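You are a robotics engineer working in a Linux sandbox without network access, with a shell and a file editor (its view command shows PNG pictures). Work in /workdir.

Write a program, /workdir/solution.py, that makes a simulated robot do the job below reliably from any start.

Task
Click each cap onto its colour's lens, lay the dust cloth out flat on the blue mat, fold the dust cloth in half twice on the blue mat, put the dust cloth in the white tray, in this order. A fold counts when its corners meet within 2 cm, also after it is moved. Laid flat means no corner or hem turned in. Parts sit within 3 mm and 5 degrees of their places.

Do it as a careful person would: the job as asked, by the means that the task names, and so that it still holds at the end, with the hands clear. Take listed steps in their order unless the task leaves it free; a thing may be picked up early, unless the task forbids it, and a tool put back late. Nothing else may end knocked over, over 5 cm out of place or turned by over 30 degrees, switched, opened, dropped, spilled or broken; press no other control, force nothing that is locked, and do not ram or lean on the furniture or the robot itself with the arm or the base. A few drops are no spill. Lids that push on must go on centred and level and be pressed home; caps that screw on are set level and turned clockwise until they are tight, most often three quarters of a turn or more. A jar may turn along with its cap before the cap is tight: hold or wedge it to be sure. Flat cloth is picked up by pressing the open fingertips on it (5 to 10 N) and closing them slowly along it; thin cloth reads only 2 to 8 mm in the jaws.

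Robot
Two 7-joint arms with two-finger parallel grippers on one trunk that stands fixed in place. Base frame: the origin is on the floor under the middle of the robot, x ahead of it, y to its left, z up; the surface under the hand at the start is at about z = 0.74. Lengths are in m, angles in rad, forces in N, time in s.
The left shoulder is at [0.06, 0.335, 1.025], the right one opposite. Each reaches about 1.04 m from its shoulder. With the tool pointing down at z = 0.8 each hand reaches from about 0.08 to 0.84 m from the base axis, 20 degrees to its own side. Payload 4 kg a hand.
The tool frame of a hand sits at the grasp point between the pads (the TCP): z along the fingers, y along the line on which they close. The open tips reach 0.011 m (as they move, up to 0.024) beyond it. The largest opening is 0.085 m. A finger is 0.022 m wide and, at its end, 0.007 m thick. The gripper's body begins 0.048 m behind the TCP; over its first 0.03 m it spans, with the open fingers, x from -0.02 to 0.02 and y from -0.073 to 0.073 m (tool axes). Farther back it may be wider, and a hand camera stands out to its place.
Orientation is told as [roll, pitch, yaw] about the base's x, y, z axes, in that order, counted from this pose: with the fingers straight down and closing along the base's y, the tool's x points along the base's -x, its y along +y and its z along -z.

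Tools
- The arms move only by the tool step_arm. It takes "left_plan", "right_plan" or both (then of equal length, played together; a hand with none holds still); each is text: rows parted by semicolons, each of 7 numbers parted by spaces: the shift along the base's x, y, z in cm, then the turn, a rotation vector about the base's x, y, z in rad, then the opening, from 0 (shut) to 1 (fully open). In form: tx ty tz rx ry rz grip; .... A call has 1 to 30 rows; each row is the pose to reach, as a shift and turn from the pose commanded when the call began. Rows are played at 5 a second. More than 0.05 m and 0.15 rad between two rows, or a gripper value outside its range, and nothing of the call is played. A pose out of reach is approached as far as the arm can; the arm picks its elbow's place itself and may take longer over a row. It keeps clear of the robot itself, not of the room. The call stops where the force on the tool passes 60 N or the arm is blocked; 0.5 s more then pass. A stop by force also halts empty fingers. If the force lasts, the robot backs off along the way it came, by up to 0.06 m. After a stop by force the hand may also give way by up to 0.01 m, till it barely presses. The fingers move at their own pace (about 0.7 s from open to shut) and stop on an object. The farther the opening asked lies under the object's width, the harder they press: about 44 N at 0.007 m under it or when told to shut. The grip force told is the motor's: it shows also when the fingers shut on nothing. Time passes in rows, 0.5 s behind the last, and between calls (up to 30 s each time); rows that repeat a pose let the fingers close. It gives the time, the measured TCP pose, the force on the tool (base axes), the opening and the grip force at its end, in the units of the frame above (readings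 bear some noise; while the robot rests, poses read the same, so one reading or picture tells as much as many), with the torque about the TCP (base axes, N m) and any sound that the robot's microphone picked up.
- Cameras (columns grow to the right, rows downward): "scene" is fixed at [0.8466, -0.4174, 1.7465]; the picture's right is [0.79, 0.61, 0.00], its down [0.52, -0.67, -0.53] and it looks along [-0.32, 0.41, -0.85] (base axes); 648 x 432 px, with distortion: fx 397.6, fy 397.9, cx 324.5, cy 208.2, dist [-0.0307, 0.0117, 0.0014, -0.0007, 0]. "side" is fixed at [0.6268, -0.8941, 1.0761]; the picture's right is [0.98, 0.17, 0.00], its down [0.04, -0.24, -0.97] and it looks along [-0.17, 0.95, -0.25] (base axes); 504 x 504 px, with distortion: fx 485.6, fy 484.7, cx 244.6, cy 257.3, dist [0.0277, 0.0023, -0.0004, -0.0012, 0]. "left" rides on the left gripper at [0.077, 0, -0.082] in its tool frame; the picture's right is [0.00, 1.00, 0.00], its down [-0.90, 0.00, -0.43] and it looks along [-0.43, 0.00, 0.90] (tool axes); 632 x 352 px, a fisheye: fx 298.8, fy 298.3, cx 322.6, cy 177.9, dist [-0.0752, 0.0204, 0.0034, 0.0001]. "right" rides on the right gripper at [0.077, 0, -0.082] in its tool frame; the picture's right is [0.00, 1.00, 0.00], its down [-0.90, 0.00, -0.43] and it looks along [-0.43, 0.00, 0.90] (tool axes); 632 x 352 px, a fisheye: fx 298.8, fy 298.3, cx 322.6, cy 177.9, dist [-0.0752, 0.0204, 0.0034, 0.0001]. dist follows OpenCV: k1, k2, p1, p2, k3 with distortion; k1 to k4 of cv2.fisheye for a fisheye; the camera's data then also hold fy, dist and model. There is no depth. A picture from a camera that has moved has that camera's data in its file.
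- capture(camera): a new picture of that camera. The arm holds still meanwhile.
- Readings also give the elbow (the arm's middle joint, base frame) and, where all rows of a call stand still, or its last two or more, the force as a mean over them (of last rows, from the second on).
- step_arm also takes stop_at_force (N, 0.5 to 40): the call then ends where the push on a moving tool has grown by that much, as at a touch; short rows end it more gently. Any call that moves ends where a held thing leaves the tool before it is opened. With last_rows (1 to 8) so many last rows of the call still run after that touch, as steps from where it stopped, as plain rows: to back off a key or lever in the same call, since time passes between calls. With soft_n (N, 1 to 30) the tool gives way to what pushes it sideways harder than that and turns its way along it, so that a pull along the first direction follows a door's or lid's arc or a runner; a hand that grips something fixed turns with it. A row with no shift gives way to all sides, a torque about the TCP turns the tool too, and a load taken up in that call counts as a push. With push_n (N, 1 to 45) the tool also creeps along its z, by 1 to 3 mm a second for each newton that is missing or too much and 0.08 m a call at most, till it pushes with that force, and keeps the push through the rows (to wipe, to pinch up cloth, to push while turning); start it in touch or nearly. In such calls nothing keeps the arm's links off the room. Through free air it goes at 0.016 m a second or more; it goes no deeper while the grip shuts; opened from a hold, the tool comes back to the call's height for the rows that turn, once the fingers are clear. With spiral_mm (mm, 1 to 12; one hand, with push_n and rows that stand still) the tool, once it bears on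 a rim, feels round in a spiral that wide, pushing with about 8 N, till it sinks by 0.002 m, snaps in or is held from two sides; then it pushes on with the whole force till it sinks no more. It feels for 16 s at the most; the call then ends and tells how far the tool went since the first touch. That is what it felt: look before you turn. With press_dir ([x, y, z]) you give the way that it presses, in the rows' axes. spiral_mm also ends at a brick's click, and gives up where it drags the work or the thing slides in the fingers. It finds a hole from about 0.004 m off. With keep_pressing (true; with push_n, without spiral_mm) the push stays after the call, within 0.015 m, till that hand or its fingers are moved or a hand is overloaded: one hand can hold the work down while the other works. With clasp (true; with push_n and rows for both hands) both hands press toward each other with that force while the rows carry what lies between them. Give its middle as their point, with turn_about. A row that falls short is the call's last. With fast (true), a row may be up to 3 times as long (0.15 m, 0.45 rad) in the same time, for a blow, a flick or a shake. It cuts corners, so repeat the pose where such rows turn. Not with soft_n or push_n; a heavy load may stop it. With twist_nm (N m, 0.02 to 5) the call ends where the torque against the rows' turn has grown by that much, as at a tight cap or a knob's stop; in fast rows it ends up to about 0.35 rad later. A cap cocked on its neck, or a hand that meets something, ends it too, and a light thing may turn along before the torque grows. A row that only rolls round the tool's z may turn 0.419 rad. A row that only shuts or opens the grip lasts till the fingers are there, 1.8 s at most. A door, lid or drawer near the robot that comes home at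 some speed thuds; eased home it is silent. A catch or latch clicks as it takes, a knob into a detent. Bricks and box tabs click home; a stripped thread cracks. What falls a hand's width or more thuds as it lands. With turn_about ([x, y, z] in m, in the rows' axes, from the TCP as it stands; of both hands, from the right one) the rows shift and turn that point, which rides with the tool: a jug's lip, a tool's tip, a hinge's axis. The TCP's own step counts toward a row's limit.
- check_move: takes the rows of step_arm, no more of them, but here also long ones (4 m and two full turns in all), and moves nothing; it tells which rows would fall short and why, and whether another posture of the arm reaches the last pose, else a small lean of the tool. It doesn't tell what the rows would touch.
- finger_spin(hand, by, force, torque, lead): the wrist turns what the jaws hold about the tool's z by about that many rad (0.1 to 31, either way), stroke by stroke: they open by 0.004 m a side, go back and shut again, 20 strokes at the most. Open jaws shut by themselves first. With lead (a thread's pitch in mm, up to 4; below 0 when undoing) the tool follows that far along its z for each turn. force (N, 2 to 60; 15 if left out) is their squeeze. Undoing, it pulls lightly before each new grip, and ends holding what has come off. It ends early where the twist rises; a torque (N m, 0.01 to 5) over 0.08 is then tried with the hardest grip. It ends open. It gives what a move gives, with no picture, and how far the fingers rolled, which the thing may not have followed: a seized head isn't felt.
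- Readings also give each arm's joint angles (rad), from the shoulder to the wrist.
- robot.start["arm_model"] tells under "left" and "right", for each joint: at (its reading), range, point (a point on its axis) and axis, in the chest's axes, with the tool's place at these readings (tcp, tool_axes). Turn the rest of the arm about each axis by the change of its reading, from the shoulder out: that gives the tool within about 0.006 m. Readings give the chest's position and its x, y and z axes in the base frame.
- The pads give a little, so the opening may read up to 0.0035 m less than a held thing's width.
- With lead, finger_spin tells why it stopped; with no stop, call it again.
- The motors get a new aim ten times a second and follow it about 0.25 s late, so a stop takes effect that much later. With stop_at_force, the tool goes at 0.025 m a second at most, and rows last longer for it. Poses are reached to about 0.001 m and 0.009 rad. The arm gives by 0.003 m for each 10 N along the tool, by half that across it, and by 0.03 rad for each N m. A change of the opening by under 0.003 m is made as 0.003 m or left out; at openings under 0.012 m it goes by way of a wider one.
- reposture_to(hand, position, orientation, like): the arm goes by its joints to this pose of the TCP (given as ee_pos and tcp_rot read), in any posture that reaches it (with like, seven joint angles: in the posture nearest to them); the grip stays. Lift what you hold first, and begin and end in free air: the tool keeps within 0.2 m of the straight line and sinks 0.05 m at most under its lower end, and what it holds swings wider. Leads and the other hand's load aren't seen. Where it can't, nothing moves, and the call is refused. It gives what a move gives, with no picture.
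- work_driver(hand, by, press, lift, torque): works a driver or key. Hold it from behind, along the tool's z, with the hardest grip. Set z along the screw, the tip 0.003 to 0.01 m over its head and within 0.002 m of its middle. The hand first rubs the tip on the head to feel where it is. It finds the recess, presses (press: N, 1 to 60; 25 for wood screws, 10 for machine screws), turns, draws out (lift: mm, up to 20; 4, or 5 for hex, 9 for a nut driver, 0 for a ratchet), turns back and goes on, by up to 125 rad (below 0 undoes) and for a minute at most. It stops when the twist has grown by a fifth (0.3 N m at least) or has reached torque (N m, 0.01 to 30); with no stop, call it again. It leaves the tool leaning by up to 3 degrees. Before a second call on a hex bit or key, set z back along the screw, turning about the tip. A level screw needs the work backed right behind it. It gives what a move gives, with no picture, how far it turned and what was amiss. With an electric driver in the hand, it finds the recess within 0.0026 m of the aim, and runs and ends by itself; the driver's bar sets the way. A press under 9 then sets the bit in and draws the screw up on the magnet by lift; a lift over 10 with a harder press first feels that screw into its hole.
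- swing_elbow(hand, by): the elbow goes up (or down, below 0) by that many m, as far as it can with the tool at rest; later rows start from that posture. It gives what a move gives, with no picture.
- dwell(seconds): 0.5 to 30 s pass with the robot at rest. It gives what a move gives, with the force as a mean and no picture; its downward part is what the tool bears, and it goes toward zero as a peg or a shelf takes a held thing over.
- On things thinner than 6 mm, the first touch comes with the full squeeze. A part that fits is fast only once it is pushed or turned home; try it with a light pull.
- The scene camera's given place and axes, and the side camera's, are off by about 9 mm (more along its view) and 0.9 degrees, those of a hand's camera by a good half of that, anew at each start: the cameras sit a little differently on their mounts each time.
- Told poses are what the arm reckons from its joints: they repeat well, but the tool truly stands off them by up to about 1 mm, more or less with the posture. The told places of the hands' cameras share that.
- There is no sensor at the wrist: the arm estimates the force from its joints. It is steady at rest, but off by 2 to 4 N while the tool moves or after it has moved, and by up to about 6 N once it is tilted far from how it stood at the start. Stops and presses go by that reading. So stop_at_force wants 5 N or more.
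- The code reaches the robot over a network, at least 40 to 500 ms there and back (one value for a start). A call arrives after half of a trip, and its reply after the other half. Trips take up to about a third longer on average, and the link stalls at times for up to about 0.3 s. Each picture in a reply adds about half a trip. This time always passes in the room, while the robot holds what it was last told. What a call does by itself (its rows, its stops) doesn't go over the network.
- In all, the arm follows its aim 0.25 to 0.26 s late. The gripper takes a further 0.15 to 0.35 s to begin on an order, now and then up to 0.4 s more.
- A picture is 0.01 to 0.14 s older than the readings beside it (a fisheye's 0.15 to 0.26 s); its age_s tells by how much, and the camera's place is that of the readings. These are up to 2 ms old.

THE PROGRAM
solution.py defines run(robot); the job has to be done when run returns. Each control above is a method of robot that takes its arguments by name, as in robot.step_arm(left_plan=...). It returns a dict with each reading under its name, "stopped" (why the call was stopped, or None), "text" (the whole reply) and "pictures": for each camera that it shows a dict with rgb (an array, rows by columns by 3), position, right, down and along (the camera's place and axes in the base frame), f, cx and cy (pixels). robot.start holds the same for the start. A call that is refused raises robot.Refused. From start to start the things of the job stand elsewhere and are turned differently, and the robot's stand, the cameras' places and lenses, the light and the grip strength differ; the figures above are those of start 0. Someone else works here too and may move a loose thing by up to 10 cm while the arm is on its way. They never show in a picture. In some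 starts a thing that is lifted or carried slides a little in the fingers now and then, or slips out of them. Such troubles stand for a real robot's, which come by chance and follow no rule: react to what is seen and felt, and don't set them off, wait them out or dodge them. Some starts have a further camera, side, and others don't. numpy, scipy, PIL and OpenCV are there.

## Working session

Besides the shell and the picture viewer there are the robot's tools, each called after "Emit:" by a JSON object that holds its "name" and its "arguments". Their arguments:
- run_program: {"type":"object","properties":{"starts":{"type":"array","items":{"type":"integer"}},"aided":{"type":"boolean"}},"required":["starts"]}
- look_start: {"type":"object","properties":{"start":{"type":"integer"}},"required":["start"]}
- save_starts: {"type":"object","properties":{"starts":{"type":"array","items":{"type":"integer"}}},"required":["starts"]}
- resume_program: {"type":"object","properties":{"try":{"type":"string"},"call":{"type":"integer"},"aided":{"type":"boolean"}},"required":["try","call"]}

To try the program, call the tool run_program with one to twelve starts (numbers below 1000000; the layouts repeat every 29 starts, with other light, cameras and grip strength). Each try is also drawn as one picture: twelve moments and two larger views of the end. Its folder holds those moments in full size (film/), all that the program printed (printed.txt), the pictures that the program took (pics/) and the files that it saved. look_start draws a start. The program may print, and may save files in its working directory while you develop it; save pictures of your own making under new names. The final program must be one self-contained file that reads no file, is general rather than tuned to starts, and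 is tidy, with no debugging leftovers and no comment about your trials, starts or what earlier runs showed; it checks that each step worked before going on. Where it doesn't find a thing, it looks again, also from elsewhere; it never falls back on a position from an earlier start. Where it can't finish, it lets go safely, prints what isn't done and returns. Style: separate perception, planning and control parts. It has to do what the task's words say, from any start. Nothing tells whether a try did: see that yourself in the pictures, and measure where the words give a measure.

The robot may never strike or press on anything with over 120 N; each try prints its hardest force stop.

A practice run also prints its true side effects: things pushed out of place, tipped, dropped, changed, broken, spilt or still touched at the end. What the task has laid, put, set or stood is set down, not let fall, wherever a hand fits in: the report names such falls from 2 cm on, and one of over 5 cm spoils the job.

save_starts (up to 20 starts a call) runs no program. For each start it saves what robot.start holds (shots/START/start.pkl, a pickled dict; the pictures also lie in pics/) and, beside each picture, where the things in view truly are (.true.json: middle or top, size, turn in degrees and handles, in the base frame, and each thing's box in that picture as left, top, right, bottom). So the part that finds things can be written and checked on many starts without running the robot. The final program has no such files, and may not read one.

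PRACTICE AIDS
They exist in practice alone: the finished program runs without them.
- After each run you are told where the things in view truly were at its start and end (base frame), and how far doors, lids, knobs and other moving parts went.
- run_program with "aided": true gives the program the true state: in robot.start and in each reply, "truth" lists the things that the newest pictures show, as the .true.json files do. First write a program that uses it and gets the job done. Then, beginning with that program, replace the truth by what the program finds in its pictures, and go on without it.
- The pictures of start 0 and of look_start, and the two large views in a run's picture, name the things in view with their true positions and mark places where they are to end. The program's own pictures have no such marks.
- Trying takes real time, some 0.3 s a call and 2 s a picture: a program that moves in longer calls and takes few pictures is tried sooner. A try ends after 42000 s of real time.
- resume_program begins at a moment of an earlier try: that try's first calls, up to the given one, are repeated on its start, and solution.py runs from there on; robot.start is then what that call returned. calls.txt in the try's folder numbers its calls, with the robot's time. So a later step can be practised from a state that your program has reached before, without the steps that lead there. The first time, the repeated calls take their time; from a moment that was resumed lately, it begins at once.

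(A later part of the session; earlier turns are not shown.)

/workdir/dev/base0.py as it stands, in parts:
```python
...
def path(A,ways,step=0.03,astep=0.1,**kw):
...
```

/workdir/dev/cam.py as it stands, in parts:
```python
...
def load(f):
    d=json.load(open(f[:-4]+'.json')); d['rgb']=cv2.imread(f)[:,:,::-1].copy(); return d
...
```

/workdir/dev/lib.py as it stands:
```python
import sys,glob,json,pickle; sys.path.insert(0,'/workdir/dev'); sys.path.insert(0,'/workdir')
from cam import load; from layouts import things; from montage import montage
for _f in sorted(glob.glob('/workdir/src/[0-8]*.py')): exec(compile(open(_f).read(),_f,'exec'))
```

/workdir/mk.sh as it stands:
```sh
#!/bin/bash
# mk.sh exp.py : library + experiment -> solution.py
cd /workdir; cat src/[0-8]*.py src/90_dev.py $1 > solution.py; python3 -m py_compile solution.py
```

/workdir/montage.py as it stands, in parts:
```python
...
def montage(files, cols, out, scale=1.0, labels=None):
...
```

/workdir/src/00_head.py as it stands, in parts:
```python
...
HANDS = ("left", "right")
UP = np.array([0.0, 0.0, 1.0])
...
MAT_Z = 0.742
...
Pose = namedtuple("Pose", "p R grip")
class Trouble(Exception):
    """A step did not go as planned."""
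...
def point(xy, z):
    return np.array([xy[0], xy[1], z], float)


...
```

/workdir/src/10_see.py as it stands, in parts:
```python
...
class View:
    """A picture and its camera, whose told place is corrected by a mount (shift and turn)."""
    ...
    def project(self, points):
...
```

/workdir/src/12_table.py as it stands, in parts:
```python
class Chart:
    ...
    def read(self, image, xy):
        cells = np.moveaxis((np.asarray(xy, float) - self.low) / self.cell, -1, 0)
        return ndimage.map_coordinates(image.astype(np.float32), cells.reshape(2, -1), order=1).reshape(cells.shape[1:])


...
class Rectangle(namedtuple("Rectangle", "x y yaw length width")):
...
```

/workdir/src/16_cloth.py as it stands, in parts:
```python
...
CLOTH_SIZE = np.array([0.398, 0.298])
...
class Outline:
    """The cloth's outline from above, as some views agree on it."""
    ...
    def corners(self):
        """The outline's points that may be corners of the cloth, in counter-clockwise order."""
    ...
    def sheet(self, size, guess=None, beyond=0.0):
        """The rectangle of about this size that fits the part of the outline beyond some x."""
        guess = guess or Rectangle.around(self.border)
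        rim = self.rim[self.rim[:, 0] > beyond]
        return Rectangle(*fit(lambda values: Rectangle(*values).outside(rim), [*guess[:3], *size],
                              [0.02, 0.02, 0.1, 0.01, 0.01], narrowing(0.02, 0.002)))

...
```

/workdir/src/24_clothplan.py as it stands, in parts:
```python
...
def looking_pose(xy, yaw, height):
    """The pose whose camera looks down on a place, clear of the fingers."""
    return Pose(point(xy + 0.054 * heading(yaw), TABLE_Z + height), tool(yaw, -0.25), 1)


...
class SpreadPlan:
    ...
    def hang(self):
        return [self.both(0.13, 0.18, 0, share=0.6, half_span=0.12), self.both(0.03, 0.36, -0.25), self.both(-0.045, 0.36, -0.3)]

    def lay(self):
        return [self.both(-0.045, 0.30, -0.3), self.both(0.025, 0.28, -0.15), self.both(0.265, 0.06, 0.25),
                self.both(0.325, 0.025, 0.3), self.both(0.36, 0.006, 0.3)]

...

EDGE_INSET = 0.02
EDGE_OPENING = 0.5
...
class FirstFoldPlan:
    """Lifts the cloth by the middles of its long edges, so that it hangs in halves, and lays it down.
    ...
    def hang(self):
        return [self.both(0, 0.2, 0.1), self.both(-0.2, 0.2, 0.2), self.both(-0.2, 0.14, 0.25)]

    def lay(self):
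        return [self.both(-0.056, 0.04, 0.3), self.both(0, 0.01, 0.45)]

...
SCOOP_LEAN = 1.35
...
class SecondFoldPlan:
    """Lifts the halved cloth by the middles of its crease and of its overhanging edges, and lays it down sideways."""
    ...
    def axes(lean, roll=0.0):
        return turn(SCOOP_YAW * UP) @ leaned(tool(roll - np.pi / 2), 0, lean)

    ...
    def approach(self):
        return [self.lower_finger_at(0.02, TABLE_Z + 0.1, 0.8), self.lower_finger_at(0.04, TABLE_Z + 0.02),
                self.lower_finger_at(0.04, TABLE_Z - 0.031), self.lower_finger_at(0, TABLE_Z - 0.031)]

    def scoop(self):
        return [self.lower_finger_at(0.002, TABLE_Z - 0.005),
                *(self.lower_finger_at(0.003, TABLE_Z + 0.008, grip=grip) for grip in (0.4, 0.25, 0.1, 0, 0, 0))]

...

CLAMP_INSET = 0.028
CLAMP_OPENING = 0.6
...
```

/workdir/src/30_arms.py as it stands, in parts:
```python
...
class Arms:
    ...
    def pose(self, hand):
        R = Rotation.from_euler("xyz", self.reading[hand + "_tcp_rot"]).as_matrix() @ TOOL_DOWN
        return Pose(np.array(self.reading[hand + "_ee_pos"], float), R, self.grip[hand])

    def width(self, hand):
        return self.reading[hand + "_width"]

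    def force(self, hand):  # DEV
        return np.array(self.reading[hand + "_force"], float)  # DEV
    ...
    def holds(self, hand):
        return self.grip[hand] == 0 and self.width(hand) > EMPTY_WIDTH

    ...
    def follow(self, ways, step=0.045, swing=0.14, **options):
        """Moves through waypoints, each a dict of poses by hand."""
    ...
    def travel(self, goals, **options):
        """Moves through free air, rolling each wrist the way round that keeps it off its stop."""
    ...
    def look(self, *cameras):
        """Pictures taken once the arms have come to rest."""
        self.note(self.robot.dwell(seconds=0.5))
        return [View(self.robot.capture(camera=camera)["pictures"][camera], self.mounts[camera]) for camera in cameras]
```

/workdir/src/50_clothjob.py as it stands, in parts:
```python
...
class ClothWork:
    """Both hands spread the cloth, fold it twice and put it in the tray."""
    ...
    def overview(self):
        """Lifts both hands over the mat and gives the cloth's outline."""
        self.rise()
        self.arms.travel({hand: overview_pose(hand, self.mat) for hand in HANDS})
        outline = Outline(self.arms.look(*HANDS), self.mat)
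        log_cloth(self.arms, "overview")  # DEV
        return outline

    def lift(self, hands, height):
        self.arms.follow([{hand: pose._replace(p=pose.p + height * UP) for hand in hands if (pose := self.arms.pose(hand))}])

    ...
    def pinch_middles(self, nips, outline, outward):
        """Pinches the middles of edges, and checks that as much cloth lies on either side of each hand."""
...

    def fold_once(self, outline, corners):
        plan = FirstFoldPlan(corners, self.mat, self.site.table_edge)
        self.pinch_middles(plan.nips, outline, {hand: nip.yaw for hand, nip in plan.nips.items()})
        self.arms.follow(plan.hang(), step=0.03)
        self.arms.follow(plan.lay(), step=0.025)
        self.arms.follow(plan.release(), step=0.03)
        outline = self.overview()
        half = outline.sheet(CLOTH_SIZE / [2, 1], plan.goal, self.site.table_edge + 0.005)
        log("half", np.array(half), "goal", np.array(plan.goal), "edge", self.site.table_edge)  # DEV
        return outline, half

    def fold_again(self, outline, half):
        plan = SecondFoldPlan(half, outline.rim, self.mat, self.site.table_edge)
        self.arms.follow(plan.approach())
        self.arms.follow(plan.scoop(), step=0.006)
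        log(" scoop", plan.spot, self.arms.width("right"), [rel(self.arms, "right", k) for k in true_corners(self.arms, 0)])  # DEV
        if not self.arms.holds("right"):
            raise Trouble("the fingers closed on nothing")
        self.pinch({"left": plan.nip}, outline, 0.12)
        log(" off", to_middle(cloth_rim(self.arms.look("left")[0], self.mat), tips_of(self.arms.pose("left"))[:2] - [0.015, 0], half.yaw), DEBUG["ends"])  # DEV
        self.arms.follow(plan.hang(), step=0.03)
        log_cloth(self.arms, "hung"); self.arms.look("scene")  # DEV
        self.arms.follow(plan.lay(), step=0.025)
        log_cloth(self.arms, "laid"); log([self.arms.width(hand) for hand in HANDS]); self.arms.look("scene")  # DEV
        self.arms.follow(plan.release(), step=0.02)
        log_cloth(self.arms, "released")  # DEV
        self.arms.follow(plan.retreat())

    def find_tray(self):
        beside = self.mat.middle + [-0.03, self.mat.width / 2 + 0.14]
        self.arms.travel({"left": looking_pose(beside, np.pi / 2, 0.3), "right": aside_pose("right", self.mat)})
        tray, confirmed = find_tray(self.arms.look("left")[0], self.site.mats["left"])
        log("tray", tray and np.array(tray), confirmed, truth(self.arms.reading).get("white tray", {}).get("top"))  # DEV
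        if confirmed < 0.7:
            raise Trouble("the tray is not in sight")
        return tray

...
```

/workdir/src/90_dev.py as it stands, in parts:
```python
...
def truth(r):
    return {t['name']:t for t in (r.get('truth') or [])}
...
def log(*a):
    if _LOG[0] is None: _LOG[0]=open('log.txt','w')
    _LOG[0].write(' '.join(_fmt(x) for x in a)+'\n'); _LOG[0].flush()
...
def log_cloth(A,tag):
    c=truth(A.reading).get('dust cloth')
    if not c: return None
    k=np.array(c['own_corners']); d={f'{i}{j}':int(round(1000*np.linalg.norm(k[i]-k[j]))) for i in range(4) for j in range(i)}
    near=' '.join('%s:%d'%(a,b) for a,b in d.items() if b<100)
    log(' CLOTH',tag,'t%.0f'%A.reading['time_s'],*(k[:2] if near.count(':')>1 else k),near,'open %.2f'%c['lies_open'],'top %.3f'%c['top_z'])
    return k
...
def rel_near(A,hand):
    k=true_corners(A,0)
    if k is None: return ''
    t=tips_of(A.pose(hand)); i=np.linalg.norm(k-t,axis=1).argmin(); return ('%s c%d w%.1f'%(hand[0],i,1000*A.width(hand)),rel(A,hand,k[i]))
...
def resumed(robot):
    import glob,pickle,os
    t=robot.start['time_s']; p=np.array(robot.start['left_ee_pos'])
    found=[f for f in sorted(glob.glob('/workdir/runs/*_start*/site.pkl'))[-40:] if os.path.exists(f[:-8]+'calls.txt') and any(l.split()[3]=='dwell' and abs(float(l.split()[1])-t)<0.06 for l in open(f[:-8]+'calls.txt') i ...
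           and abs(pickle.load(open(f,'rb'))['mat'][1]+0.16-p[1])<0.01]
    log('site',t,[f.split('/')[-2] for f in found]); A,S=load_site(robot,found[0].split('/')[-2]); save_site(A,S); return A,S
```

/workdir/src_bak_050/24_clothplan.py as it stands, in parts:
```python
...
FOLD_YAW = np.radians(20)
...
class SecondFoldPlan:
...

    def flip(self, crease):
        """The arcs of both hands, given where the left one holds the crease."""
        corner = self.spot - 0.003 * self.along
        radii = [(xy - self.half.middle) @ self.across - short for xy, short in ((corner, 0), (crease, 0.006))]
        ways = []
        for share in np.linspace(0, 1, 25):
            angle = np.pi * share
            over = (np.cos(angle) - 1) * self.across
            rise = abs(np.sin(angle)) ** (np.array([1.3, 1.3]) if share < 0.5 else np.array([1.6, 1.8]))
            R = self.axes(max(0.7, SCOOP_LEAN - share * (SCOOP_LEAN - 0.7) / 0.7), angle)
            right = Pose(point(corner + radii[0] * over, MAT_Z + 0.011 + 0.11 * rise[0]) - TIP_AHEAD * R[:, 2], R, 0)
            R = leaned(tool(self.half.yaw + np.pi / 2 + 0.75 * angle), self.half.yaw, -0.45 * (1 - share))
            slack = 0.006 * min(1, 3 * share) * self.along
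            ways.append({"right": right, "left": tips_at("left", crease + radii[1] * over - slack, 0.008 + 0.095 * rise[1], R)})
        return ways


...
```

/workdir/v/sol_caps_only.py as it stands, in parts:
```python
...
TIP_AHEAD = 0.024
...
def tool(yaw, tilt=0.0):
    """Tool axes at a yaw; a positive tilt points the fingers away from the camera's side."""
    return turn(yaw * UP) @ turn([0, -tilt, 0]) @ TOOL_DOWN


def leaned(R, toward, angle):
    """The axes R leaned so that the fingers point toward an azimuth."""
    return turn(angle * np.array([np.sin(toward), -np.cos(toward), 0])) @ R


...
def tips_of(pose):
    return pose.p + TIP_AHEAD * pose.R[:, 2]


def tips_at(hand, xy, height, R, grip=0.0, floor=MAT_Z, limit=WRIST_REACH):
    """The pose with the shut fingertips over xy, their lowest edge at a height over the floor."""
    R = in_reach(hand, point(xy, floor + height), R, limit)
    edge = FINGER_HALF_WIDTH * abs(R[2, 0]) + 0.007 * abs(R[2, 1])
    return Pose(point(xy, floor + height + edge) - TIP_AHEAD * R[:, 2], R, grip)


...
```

```bash
cd /workdir && cp -r src src_bak_052 && python3 - <<'EOF'
def sub(path, old, new):
    s=open(path).read(); assert s.count(old)==1,(path,old,s.count(old)); open(path,'w').write(s.replace(old,new))
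def cut(path, a, b, new):
    s=open(path).read(); i=s.index(a); j=s.index(b,i); open(path,'w').write(s[:i]+new+s[j:])
o=open('src_bak_050/24_clothplan.py').read()
cut('src/24_clothplan.py','EDGE_INSET = 0.02','CLAMP_INSET',o[o.index('EDGE_INSET = 0.02'):o.index('CLAMP_INSET')])
cut('src/24_clothplan.py','    def flip(','CLAMP_INSET','''    def flip(self, corner, crease):
        """The arcs of both hands, from where they hold the corners and the crease."""
        landing = self.half.corners[0] + PAR["in"] @ self.half.axes
        span = (crease - corner) @ self.along - PAR["slack"]
        landings = landing, landing + [span, PAR["far"]] @ self.half.axes
        ways = []
        for share in np.linspace(0, 1, 25):
            angle = np.pi * share
            right, left = (start + (end - start) * (1 - np.cos(angle)) / 2 for start, end in zip((corner, crease), landings))
            rise = abs(np.sin(angle)) ** (1.3 if share < 0.5 else PAR["pow"])
            R = self.axes(max(PAR["lean"], SCOOP_LEAN - share * (SCOOP_LEAN - PAR["lean"]) / 0.7), angle)
            right = Pose(point(right, MAT_Z + 0.011 + 0.11 * rise) - TIP_AHEAD * R[:, 2], R, 0)
            R = leaned(tool(self.half.yaw + np.pi / 2 + PAR["twist"] * angle), self.half.yaw, -0.45 * (1 - share * PAR["up"]))
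            ways.append({"right": right, "left": tips_at("left", left, 0.01 + PAR["top"] * rise, R)})
        return ways

    def release(self, poses):
        """The left hand opens and strokes its corner out; only then the right one slips off."""
        left, right = poses["left"]._replace(grip=0.3), poses["right"]._replace(grip=0.12)
        outward = point(PAR["out"] @ self.half.axes, 0)
        return [{"left": left}, {"left": left._replace(p=left.p + outward)}, {"left": left._replace(p=left.p + 1.3 * outward + 0.06 * UP)},
                {"right": right}, {"right": right._replace(p=right.p - 0.02 * right.R[:, 2] - point(0.01 * self.along, 0))}]


PAR = {"in": np.array([0.014, 0.013]), "slack": 0.002, "far": 0.0, "pow": 1.6, "lean": 0.7, "twist": 1.0, "up": 0.0, "top": 0.1, "out": np.array([0.035, -0.015])}  # DEV
''')
o=open('src_bak_050/50_clothjob.py').read()
cut('src/50_clothjob.py','    def fold_once(','    def find_tray(','''    def fold_once(self, outline, corners):
        plan = FirstFoldPlan(corners, self.mat, self.site.table_edge)
        self.pinch_middles(plan.nips, outline, {hand: nip.yaw for hand, nip in plan.nips.items()})
        self.arms.follow(plan.hang(), step=0.03)
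        self.arms.follow(plan.lay(), step=0.025)
        self.arms.follow(plan.release(), step=0.03)
        self.lift(["right"], 0.08)
        self.arms.travel({"right": looking_pose(plan.goal.middle - 0.03 * plan.goal.axes[1], FOLD_YAW + np.pi, 0.26)})
        return self.halved(plan.goal)

    def halved(self, goal):
        half = Outline(self.arms.look("right"), self.mat).sheet(CLOTH_SIZE / [2, 1], goal, self.site.table_edge + 0.005)
        log_cloth(self.arms, "half"); log("half", np.array(half), half.corners[0])  # DEV
        return half

    def fold_again(self, half):
        plan = SecondFoldPlan(half, self.site.table_edge)
        first, *others = plan.approach()
        self.arms.travel(first)
        self.arms.follow(others)
        self.arms.follow(plan.scoop(), step=0.006)
        log(" scoop overhang", plan.overhang, rel_near(self.arms, "right"), [tips_of(self.arms.pose(hand)) for hand in HANDS])  # DEV
        if not self.arms.holds("right"):
            raise Trouble("the fingers closed on nothing")
        ways = plan.flip(*(tips_of(self.arms.pose(hand))[:2] for hand in ("right", "left")))
        self.arms.follow(ways)
        log_cloth(self.arms, "flipped"); log([(self.arms.width(hand), self.arms.force(hand) / 1000) for hand in HANDS], rel_near(self.arms, "right")); self.arms.look("scene", "left")  # DEV
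        self.arms.follow(plan.release(ways[-1]), step=0.015)
        log_cloth(self.arms, "released")  # DEV

''')
s=open('src/90_dev.py').read()
s=s.replace("abs(pickle.load(open(f,'rb'))['mat'][1]+0.16-p[1])<0.01]","abs(pickle.load(open(f,'rb'))['mat'][1]-truth(robot.start)['blue mat']['top'][1])<0.01]")
s+='''def variant(options):
    import os
    f='/workdir/exp/counter'; k=int(open(f).read()); open(f,'w').write(str(k+1)); v=options[k%len(options)]; log('VARIANT',k,v); return v
'''
open('src/90_dev.py','w').write(s)
EOF
cat > exp/r3.py <<'EOF'
def run(robot):
    A,S=resumed(robot); W=ClothWork(A,S)
    PAR.update(variant([{},{'twist':0.5,'out':np.array([0.0,-0.04]),'far':0.0},{'twist':0.0,'out':np.array([0.02,-0.035]),'far':-0.01}]))
    try:
        W.fold_again(W.halved(Rectangle(0.545,min(0.15,S.mat.y+0.17)-0.106,FOLD_YAW,0.2,0.3)))
        W.overview()
    except Trouble as t:
        log('TROUBLE',t); log(A.reading['text'][:300]); log_cloth(A,'end'); A.look('scene')
EOF
echo 0 > exp/counter; ./mk.sh exp/r3.py; sed -n 98,100p runs/050_start3/calls.txt
```

```text
98 156.2 s step_arm
99 157.3 s dwell
100 157.4 s capture
```

Emit:
{"name": "resume_program", "arguments": {"try": "050_start3", "call": 99, "aided": true}}

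```text
start 3: the program ran to its end; ended at 185 s after 13 calls; force stops 0; side effects: lc cloth is still touched; picture: runs/054_start3/film.png
truly, at the start (base frame, m): purple lens cap middle [0.68, -0.404, 0.746], turned -147.0 degrees; red lens cap middle [0.59, -0.352, 0.746], turned 109.0 degrees; yellow lens cap middle [0.658, -0.336, 0.746], turned -20.0 degrees; green lens cap middle [0.749, -0.363, 0.746], turned -108.0 degrees; blue lens cap middle [0.487, -0.395, 0.746], turned -19.0 degrees; dust cloth middle [0.631, 0.083, 0.751], its own corners [[0.51, -0.122, 0.743], [0.657, -0.049, 0.743], [0.758, 0.28, 0.761], [0.627, 0.211, 0.743]], 38% lying open; blue mat top [0.675, 0.04, 0.742], turned -90.0 degrees; white tray top [0.673, 0.436, 0.744], turned -91.0 degrees; chamber cover middle [0.58, -0.52, 0.757], turned -90.0 degrees; scrap tray middle [0.72, -0.52, 0.751], turned -90.0 degrees
truly, at the end (base frame, m): purple lens cap middle [0.68, -0.404, 0.746], turned -147.0 degrees; red lens cap middle [0.59, -0.352, 0.746], turned 109.0 degrees; yellow lens cap middle [0.658, -0.336, 0.746], turned -20.0 degrees; green lens cap middle [0.749, -0.363, 0.746], turned -108.0 degrees; blue lens cap middle [0.487, -0.395, 0.746], turned -19.0 degrees; dust cloth middle [0.565, -0.057, 0.748], its own corners [[0.508, -0.145, 0.746], [0.506, -0.134, 0.769], [0.503, -0.131, 0.769], [0.508, -0.141, 0.748]], 25% lying open; blue mat top [0.675, 0.04, 0.742], turned -90.0 degrees; white tray top [0.673, 0.436, 0.744], turned -91.0 degrees; chamber cover middle [0.58, -0.52, 0.757], turned -90.0 degrees
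```

```bash
cd /workdir && cut -c1-260 runs/054_start3/log.txt | head -24
```

```text
site 157.3000 (050_start3)
VARIANT 0 {}
 CLOTH half t158 [502 -135 746] [404 144 721] 21:4 30:5 open 0.52 top 0.769
half [534 42 409 198 301] [503 -135]
 scoop overhang 0.0354 (r c1 w2.7 [-9.9 0.8 -19.1]) ([571 191 755] [419 139 749])
 CLOTH flipped t180 [510 -145 747] [506 -134 769] 10:25 20:27 21:4 30:4 31:22 32:24 open 0.24 top 0.775
((0.0035 [-2.9 0.5 3.5]) (0.0027 [2.5 1.9 3.7])) (r c2 w2.7 [-9.5 -0.8 -19.7])
  STEP t=184.0  (left hand out of reach, approached as far as the arm can: row 4 (row 4: joint 4 at its end (1 is at the shoulder); short by 0.013 m and 0.0 rad)) l [0.6858, -0.0464, 0.7768] F[-0.7, 0.7, 0.4] w0.0257 | r [0.4976, -0.1233, 0.7727] F[0.8, 1.6, 3
TROUBLE an arm could not go on
time_s: 184.0
left_ee_pos: [0.6858, -0.0464, 0.7768]
left_tcp_rot: [-0.288, -0.194, -1.08]
left_force: [-0.7, 0.7, 0.4]
left_ft_torque: [-0.09, -0.18, 0.03]
left_width: 0.0257
left_grip_force: 0.0
left_joint angles: [0.412, 1.485, 0.588, 0.051, -0.93, 1.655, -2.438]
left_elbow: [0.4468, 0.168, 1.057
 CLOTH end t184 [508 -145 746] [506 -134 769] 10:26 20:27 21:4 30:4 31:22 32:24 open 0.25 top 0.770
```

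```bash
cd /workdir && cat > dev/zoom.py <<'EOF'
import sys,glob,cv2,numpy as np
sys.path.insert(0,'/workdir/dev')
from lib import *
# zoom.py cols size run_start:cam:index[:x,y,half] ... : the picture round a place on the table
ims=[];lab=[]; size=int(sys.argv[2])
for a in sys.argv[3:]:
    r,cam,k,*rest=a.split(':'); f=sorted(glob.glob(f'/workdir/runs/{r}/pics/*{cam}.png'))[int(k)]
    x,y,h=map(float,rest[0].split(',')) if rest else (0.58,-0.03,0.16)
    v=View(load(f),np.zeros(6)); P=v.project(np.array([[x+i*h,y+j*h,0.745] for i in(-1,1) for j in(-1,1)]))
    c=v.project(np.array([x,y,0.75])); n=int(np.ptp(P,axis=0).mean()); im=cv2.getRectSubPix(cv2.imread(f),(n,n),tuple(map(float,c)))
    ims.append(cv2.resize(im,(size,size),interpolation=cv2.INTER_CUBIC)); lab.append(r+' '+f.split('/')[-1][:-4])
montage(ims,int(sys.argv[1]),'/workdir/v/m1.png',1,lab)
EOF
python3 dev/zoom.py 3 400 054_start3:scene:-2:0.58,-0.05,0.14 054_start3:left:-1:0.64,-0.04,0.07 054_start3:scene:-1:0.58,-0.05,0.14
```

```text
(no output)
```

View /workdir/v/m1.png

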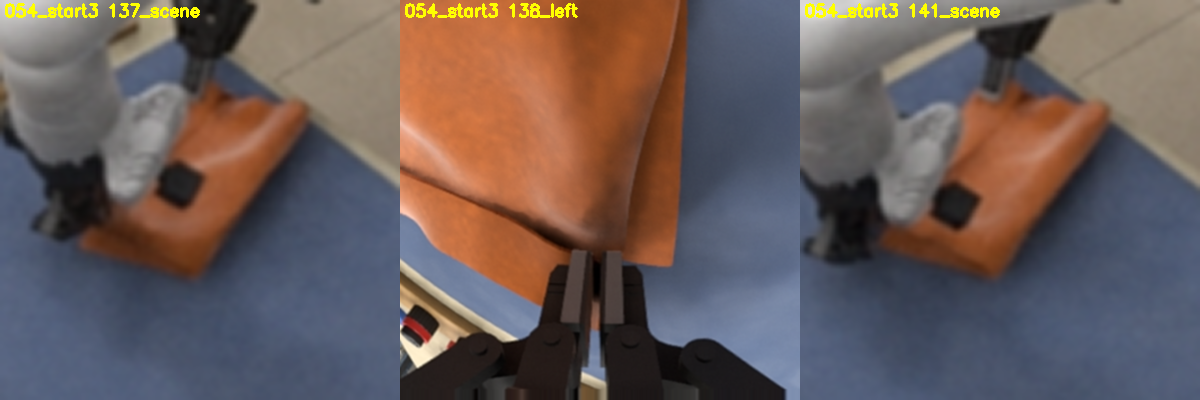

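```bash
cd /workdir && python3 - <<'EOF'
def cut(path, a, b, new):
    s=open(path).read(); i=s.index(a); j=s.index(b,i); open(path,'w').write(s[:i]+new+s[j:])
cut('src/24_clothplan.py','        left, right = poses["left"]._replace(grip=0.3)','PAR = {','''        left, right = poses["left"], poses["right"]._replace(grip=0.12)
        outward = PAR["out"] @ self.half.axes
        return [*({"left": tips_at("left", tips_of(left)[:2] + share * outward, height, left.R, 0.3)}
                  for share, height in ((0, 0.01), (1, PAR["h"]), (1.3, 0.07))),
                {"right": right}, {"right": right._replace(p=right.p - 0.02 * right.R[:, 2] - point(0.01 * self.along, 0))}]


''')
s=open('src/24_clothplan.py').read().replace('"far": 0.0,','"far": 0.008, "h": 0.009,'); open('src/24_clothplan.py','w').write(s)
EOF
sed -i "s/variant(\[.*\]))/variant([{},{'twist':0.5,'out':np.array([0.01,-0.04])},{'twist':0.0,'out':np.array([0.02,-0.035]),'far':0.0}]))/" exp/r3.py; echo 0 > exp/counter; ./mk.sh exp/r3.py
```

```text
(no output)
```

Emit:
{"name": "resume_program", "arguments": {"try": "054_start3", "call": 99, "aided": true}}

```text
start 3: the program ran to its end; ended at 194 s after 16 calls; force stops 0; side effects: none; picture: runs/055_start3/film.png
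truly, at the start (base frame, m): purple lens cap middle [0.68, -0.404, 0.746], turned -147.0 degrees; red lens cap middle [0.59, -0.352, 0.746], turned 109.0 degrees; yellow lens cap middle [0.658, -0.336, 0.746], turned -20.0 degrees; green lens cap middle [0.749, -0.363, 0.746], turned -108.0 degrees; blue lens cap middle [0.487, -0.395, 0.746], turned -19.0 degrees; dust cloth middle [0.631, 0.083, 0.751], its own corners [[0.51, -0.122, 0.743], [0.657, -0.049, 0.743], [0.758, 0.28, 0.761], [0.627, 0.211, 0.743]], 38% lying open; blue mat top [0.675, 0.04, 0.742], turned -90.0 degrees; white tray top [0.673, 0.436, 0.744], turned -91.0 degrees; chamber cover middle [0.58, -0.52, 0.757], turned -90.0 degrees; scrap tray middle [0.72, -0.52, 0.751], turned -90.0 degrees
truly, at the end (base frame, m): purple lens cap middle [0.68, -0.404, 0.746], turned -147.0 degrees; red lens cap middle [0.59, -0.352, 0.746], turned 109.0 degrees; yellow lens cap middle [0.658, -0.336, 0.746], turned -20.0 degrees; green lens cap middle [0.749, -0.363, 0.746], turned -108.0 degrees; blue lens cap middle [0.487, -0.395, 0.746], turned -19.0 degrees; dust cloth middle [0.556, -0.059, 0.748], its own corners [[0.501, -0.147, 0.743], [0.482, -0.151, 0.751], [0.483, -0.149, 0.748], [0.501, -0.143, 0.745]], 26% lying open; blue mat top [0.675, 0.04, 0.742], turned -90.0 degrees; white tray top [0.673, 0.436, 0.744], turned -91.0 degrees; white tray middle [0.673, 0.436, 0.755], turned -91.0 degrees
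```

Emit:
{"name": "resume_program", "arguments": {"try": "054_start3", "call": 99, "aided": true}}

```text
start 3: the program ran to its end; ended at 193 s after 16 calls; force stops 0; side effects: none; picture: runs/056_start3/film.png
truly, at the start (base frame, m): purple lens cap middle [0.68, -0.404, 0.746], turned -147.0 degrees; red lens cap middle [0.59, -0.352, 0.746], turned 109.0 degrees; yellow lens cap middle [0.658, -0.336, 0.746], turned -20.0 degrees; green lens cap middle [0.749, -0.363, 0.746], turned -108.0 degrees; blue lens cap middle [0.487, -0.395, 0.746], turned -19.0 degrees; dust cloth middle [0.631, 0.083, 0.751], its own corners [[0.51, -0.122, 0.743], [0.657, -0.049, 0.743], [0.758, 0.28, 0.761], [0.627, 0.211, 0.743]], 38% lying open; blue mat top [0.675, 0.04, 0.742], turned -90.0 degrees; white tray top [0.673, 0.436, 0.744], turned -91.0 degrees; chamber cover middle [0.58, -0.52, 0.757], turned -90.0 degrees; scrap tray middle [0.72, -0.52, 0.751], turned -90.0 degrees
truly, at the end (base frame, m): purple lens cap middle [0.68, -0.404, 0.746], turned -147.0 degrees; red lens cap middle [0.59, -0.352, 0.746], turned 109.0 degrees; yellow lens cap middle [0.658, -0.336, 0.746], turned -20.0 degrees; green lens cap middle [0.749, -0.363, 0.746], turned -108.0 degrees; blue lens cap middle [0.487, -0.395, 0.746], turned -19.0 degrees; dust cloth middle [0.562, -0.058, 0.748], its own corners [[0.502, -0.141, 0.743], [0.484, -0.146, 0.756], [0.484, -0.147, 0.751], [0.502, -0.136, 0.745]], 27% lying open; blue mat top [0.675, 0.04, 0.742], turned -90.0 degrees; white tray top [0.673, 0.436, 0.744], turned -91.0 degrees; white tray middle [0.673, 0.436, 0.755], turned -91.0 degrees
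```

Emit:
{"name": "resume_program", "arguments": {"try": "054_start3", "call": 99, "aided": true}}

```text
start 3: the program ran to its end; ended at 192 s after 16 calls; force stops 0; side effects: none; picture: runs/057_start3/film.png
truly, at the start (base frame, m): purple lens cap middle [0.68, -0.404, 0.746], turned -147.0 degrees; red lens cap middle [0.59, -0.352, 0.746], turned 109.0 degrees; yellow lens cap middle [0.658, -0.336, 0.746], turned -20.0 degrees; green lens cap middle [0.749, -0.363, 0.746], turned -108.0 degrees; blue lens cap middle [0.487, -0.395, 0.746], turned -19.0 degrees; dust cloth middle [0.631, 0.083, 0.751], its own corners [[0.51, -0.122, 0.743], [0.657, -0.049, 0.743], [0.758, 0.28, 0.761], [0.627, 0.211, 0.743]], 38% lying open; blue mat top [0.675, 0.04, 0.742], turned -90.0 degrees; white tray top [0.673, 0.436, 0.744], turned -91.0 degrees; chamber cover middle [0.58, -0.52, 0.757], turned -90.0 degrees; scrap tray middle [0.72, -0.52, 0.751], turned -90.0 degrees
truly, at the end (base frame, m): purple lens cap middle [0.68, -0.404, 0.746], turned -147.0 degrees; red lens cap middle [0.59, -0.352, 0.746], turned 109.0 degrees; yellow lens cap middle [0.658, -0.336, 0.746], turned -20.0 degrees; green lens cap middle [0.749, -0.363, 0.746], turned -108.0 degrees; blue lens cap middle [0.487, -0.395, 0.746], turned -19.0 degrees; dust cloth middle [0.564, -0.066, 0.75], its own corners [[0.489, -0.131, 0.744], [0.483, -0.143, 0.753], [0.481, -0.149, 0.746], [0.489, -0.126, 0.745]], 24% lying open; blue mat top [0.675, 0.04, 0.742], turned -90.0 degrees; white tray top [0.673, 0.436, 0.744], turned -91.0 degrees; white tray middle [0.673, 0.436, 0.755], turned -91.0 degrees
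```

```bash
cd /workdir && for r in 055 056 057; do grep -v "site\|half" runs/${r}_start3/log.txt | cut -c1-200; done; python3 dev/zoom.py 3 400 05{5,6,7}_start3:left:-2:0.64,-0.04,0.08 05{5,6,7}_start3:right:-1:0.575,-0.04,0.14
```

```text
VARIANT 0 {}
 scoop overhang 0.0354 (r c1 w2.7 [-10.1 -0.1 -18.5]) ([571 191 755] [418 139 748])
 CLOTH flipped t181 [510 -147 747] [507 -135 769] 10:25 20:27 21:3 30:4 31:23 32:24 open 0.24 top 0.774
((0.0035 [-3.4 -0.2 3.8]) (0.0027 [3.1 1.7 2.8])) (r c2 w2.7 [-11.0 -0.9 -19.3])
 CLOTH released t185 [501 -147 746] [487 -140 776] 10:34 20:27 21:8 30:4 31:32 32:26 open 0.26 top 0.776
 CLOTH overview t194 [501 -147 743] [482 -151 751] 10:21 20:19 21:4 30:4 31:21 32:19 open 0.26 top 0.768
VARIANT 1 {'twist': 0.5, 'out': array([ 0.01, -0.04])}
 scoop overhang 0.0354 (r c1 w2.7 [-10.8 0.1 -19.4]) ([571 191 755] [420 139 748])
 CLOTH flipped t180 [506 -140 743] [505 -134 770] 10:28 20:28 21:2 30:6 31:24 32:24 open 0.23 top 0.776
((0.0027 [-1.5 0.4 3.4]) (0.0027 [0.8 1.5 3.6])) (r c3 w2.7 [-13.7 -15.2 -1.0])
 CLOTH released t185 [502 -140 745] [488 -136 776] 10:34 20:30 21:7 30:4 31:32 32:29 open 0.26 top 0.776
 CLOTH overview t193 [502 -141 743] [484 -146 756] 10:23 20:21 21:5 30:5 31:23 32:22 open 0.27 top 0.768
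VARIANT 2 {'twist': 0.0, 'out': array([ 0.02 , -0.035]), 'far': 0.0}
 scoop overhang 0.0354 (r c1 w2.7 [-10.8 0.1 -19.4]) ([571 191 755] [420 139 748])
 CLOTH flipped t180 [499 -128 743] [506 -133 771] 10:29 20:30 21:2 30:7 31:28 32:28 open 0.22 top 0.772
((0.0027 [-4.0 -0.8 1.4]) (0.0027 [4.1 3.0 2.6])) (r c3 w2.7 [0.6 -18.0 -1.8])
 CLOTH released t185 [489 -131 744] [486 -138 772] 10:29 20:30 21:5 30:5 31:29 32:31 open 0.24 top 0.773
 CLOTH overview t192 [489 -131 744] [483 -143 753] 10:16 20:20 21:9 30:5 31:20 32:24 open 0.24 top 0.774
```

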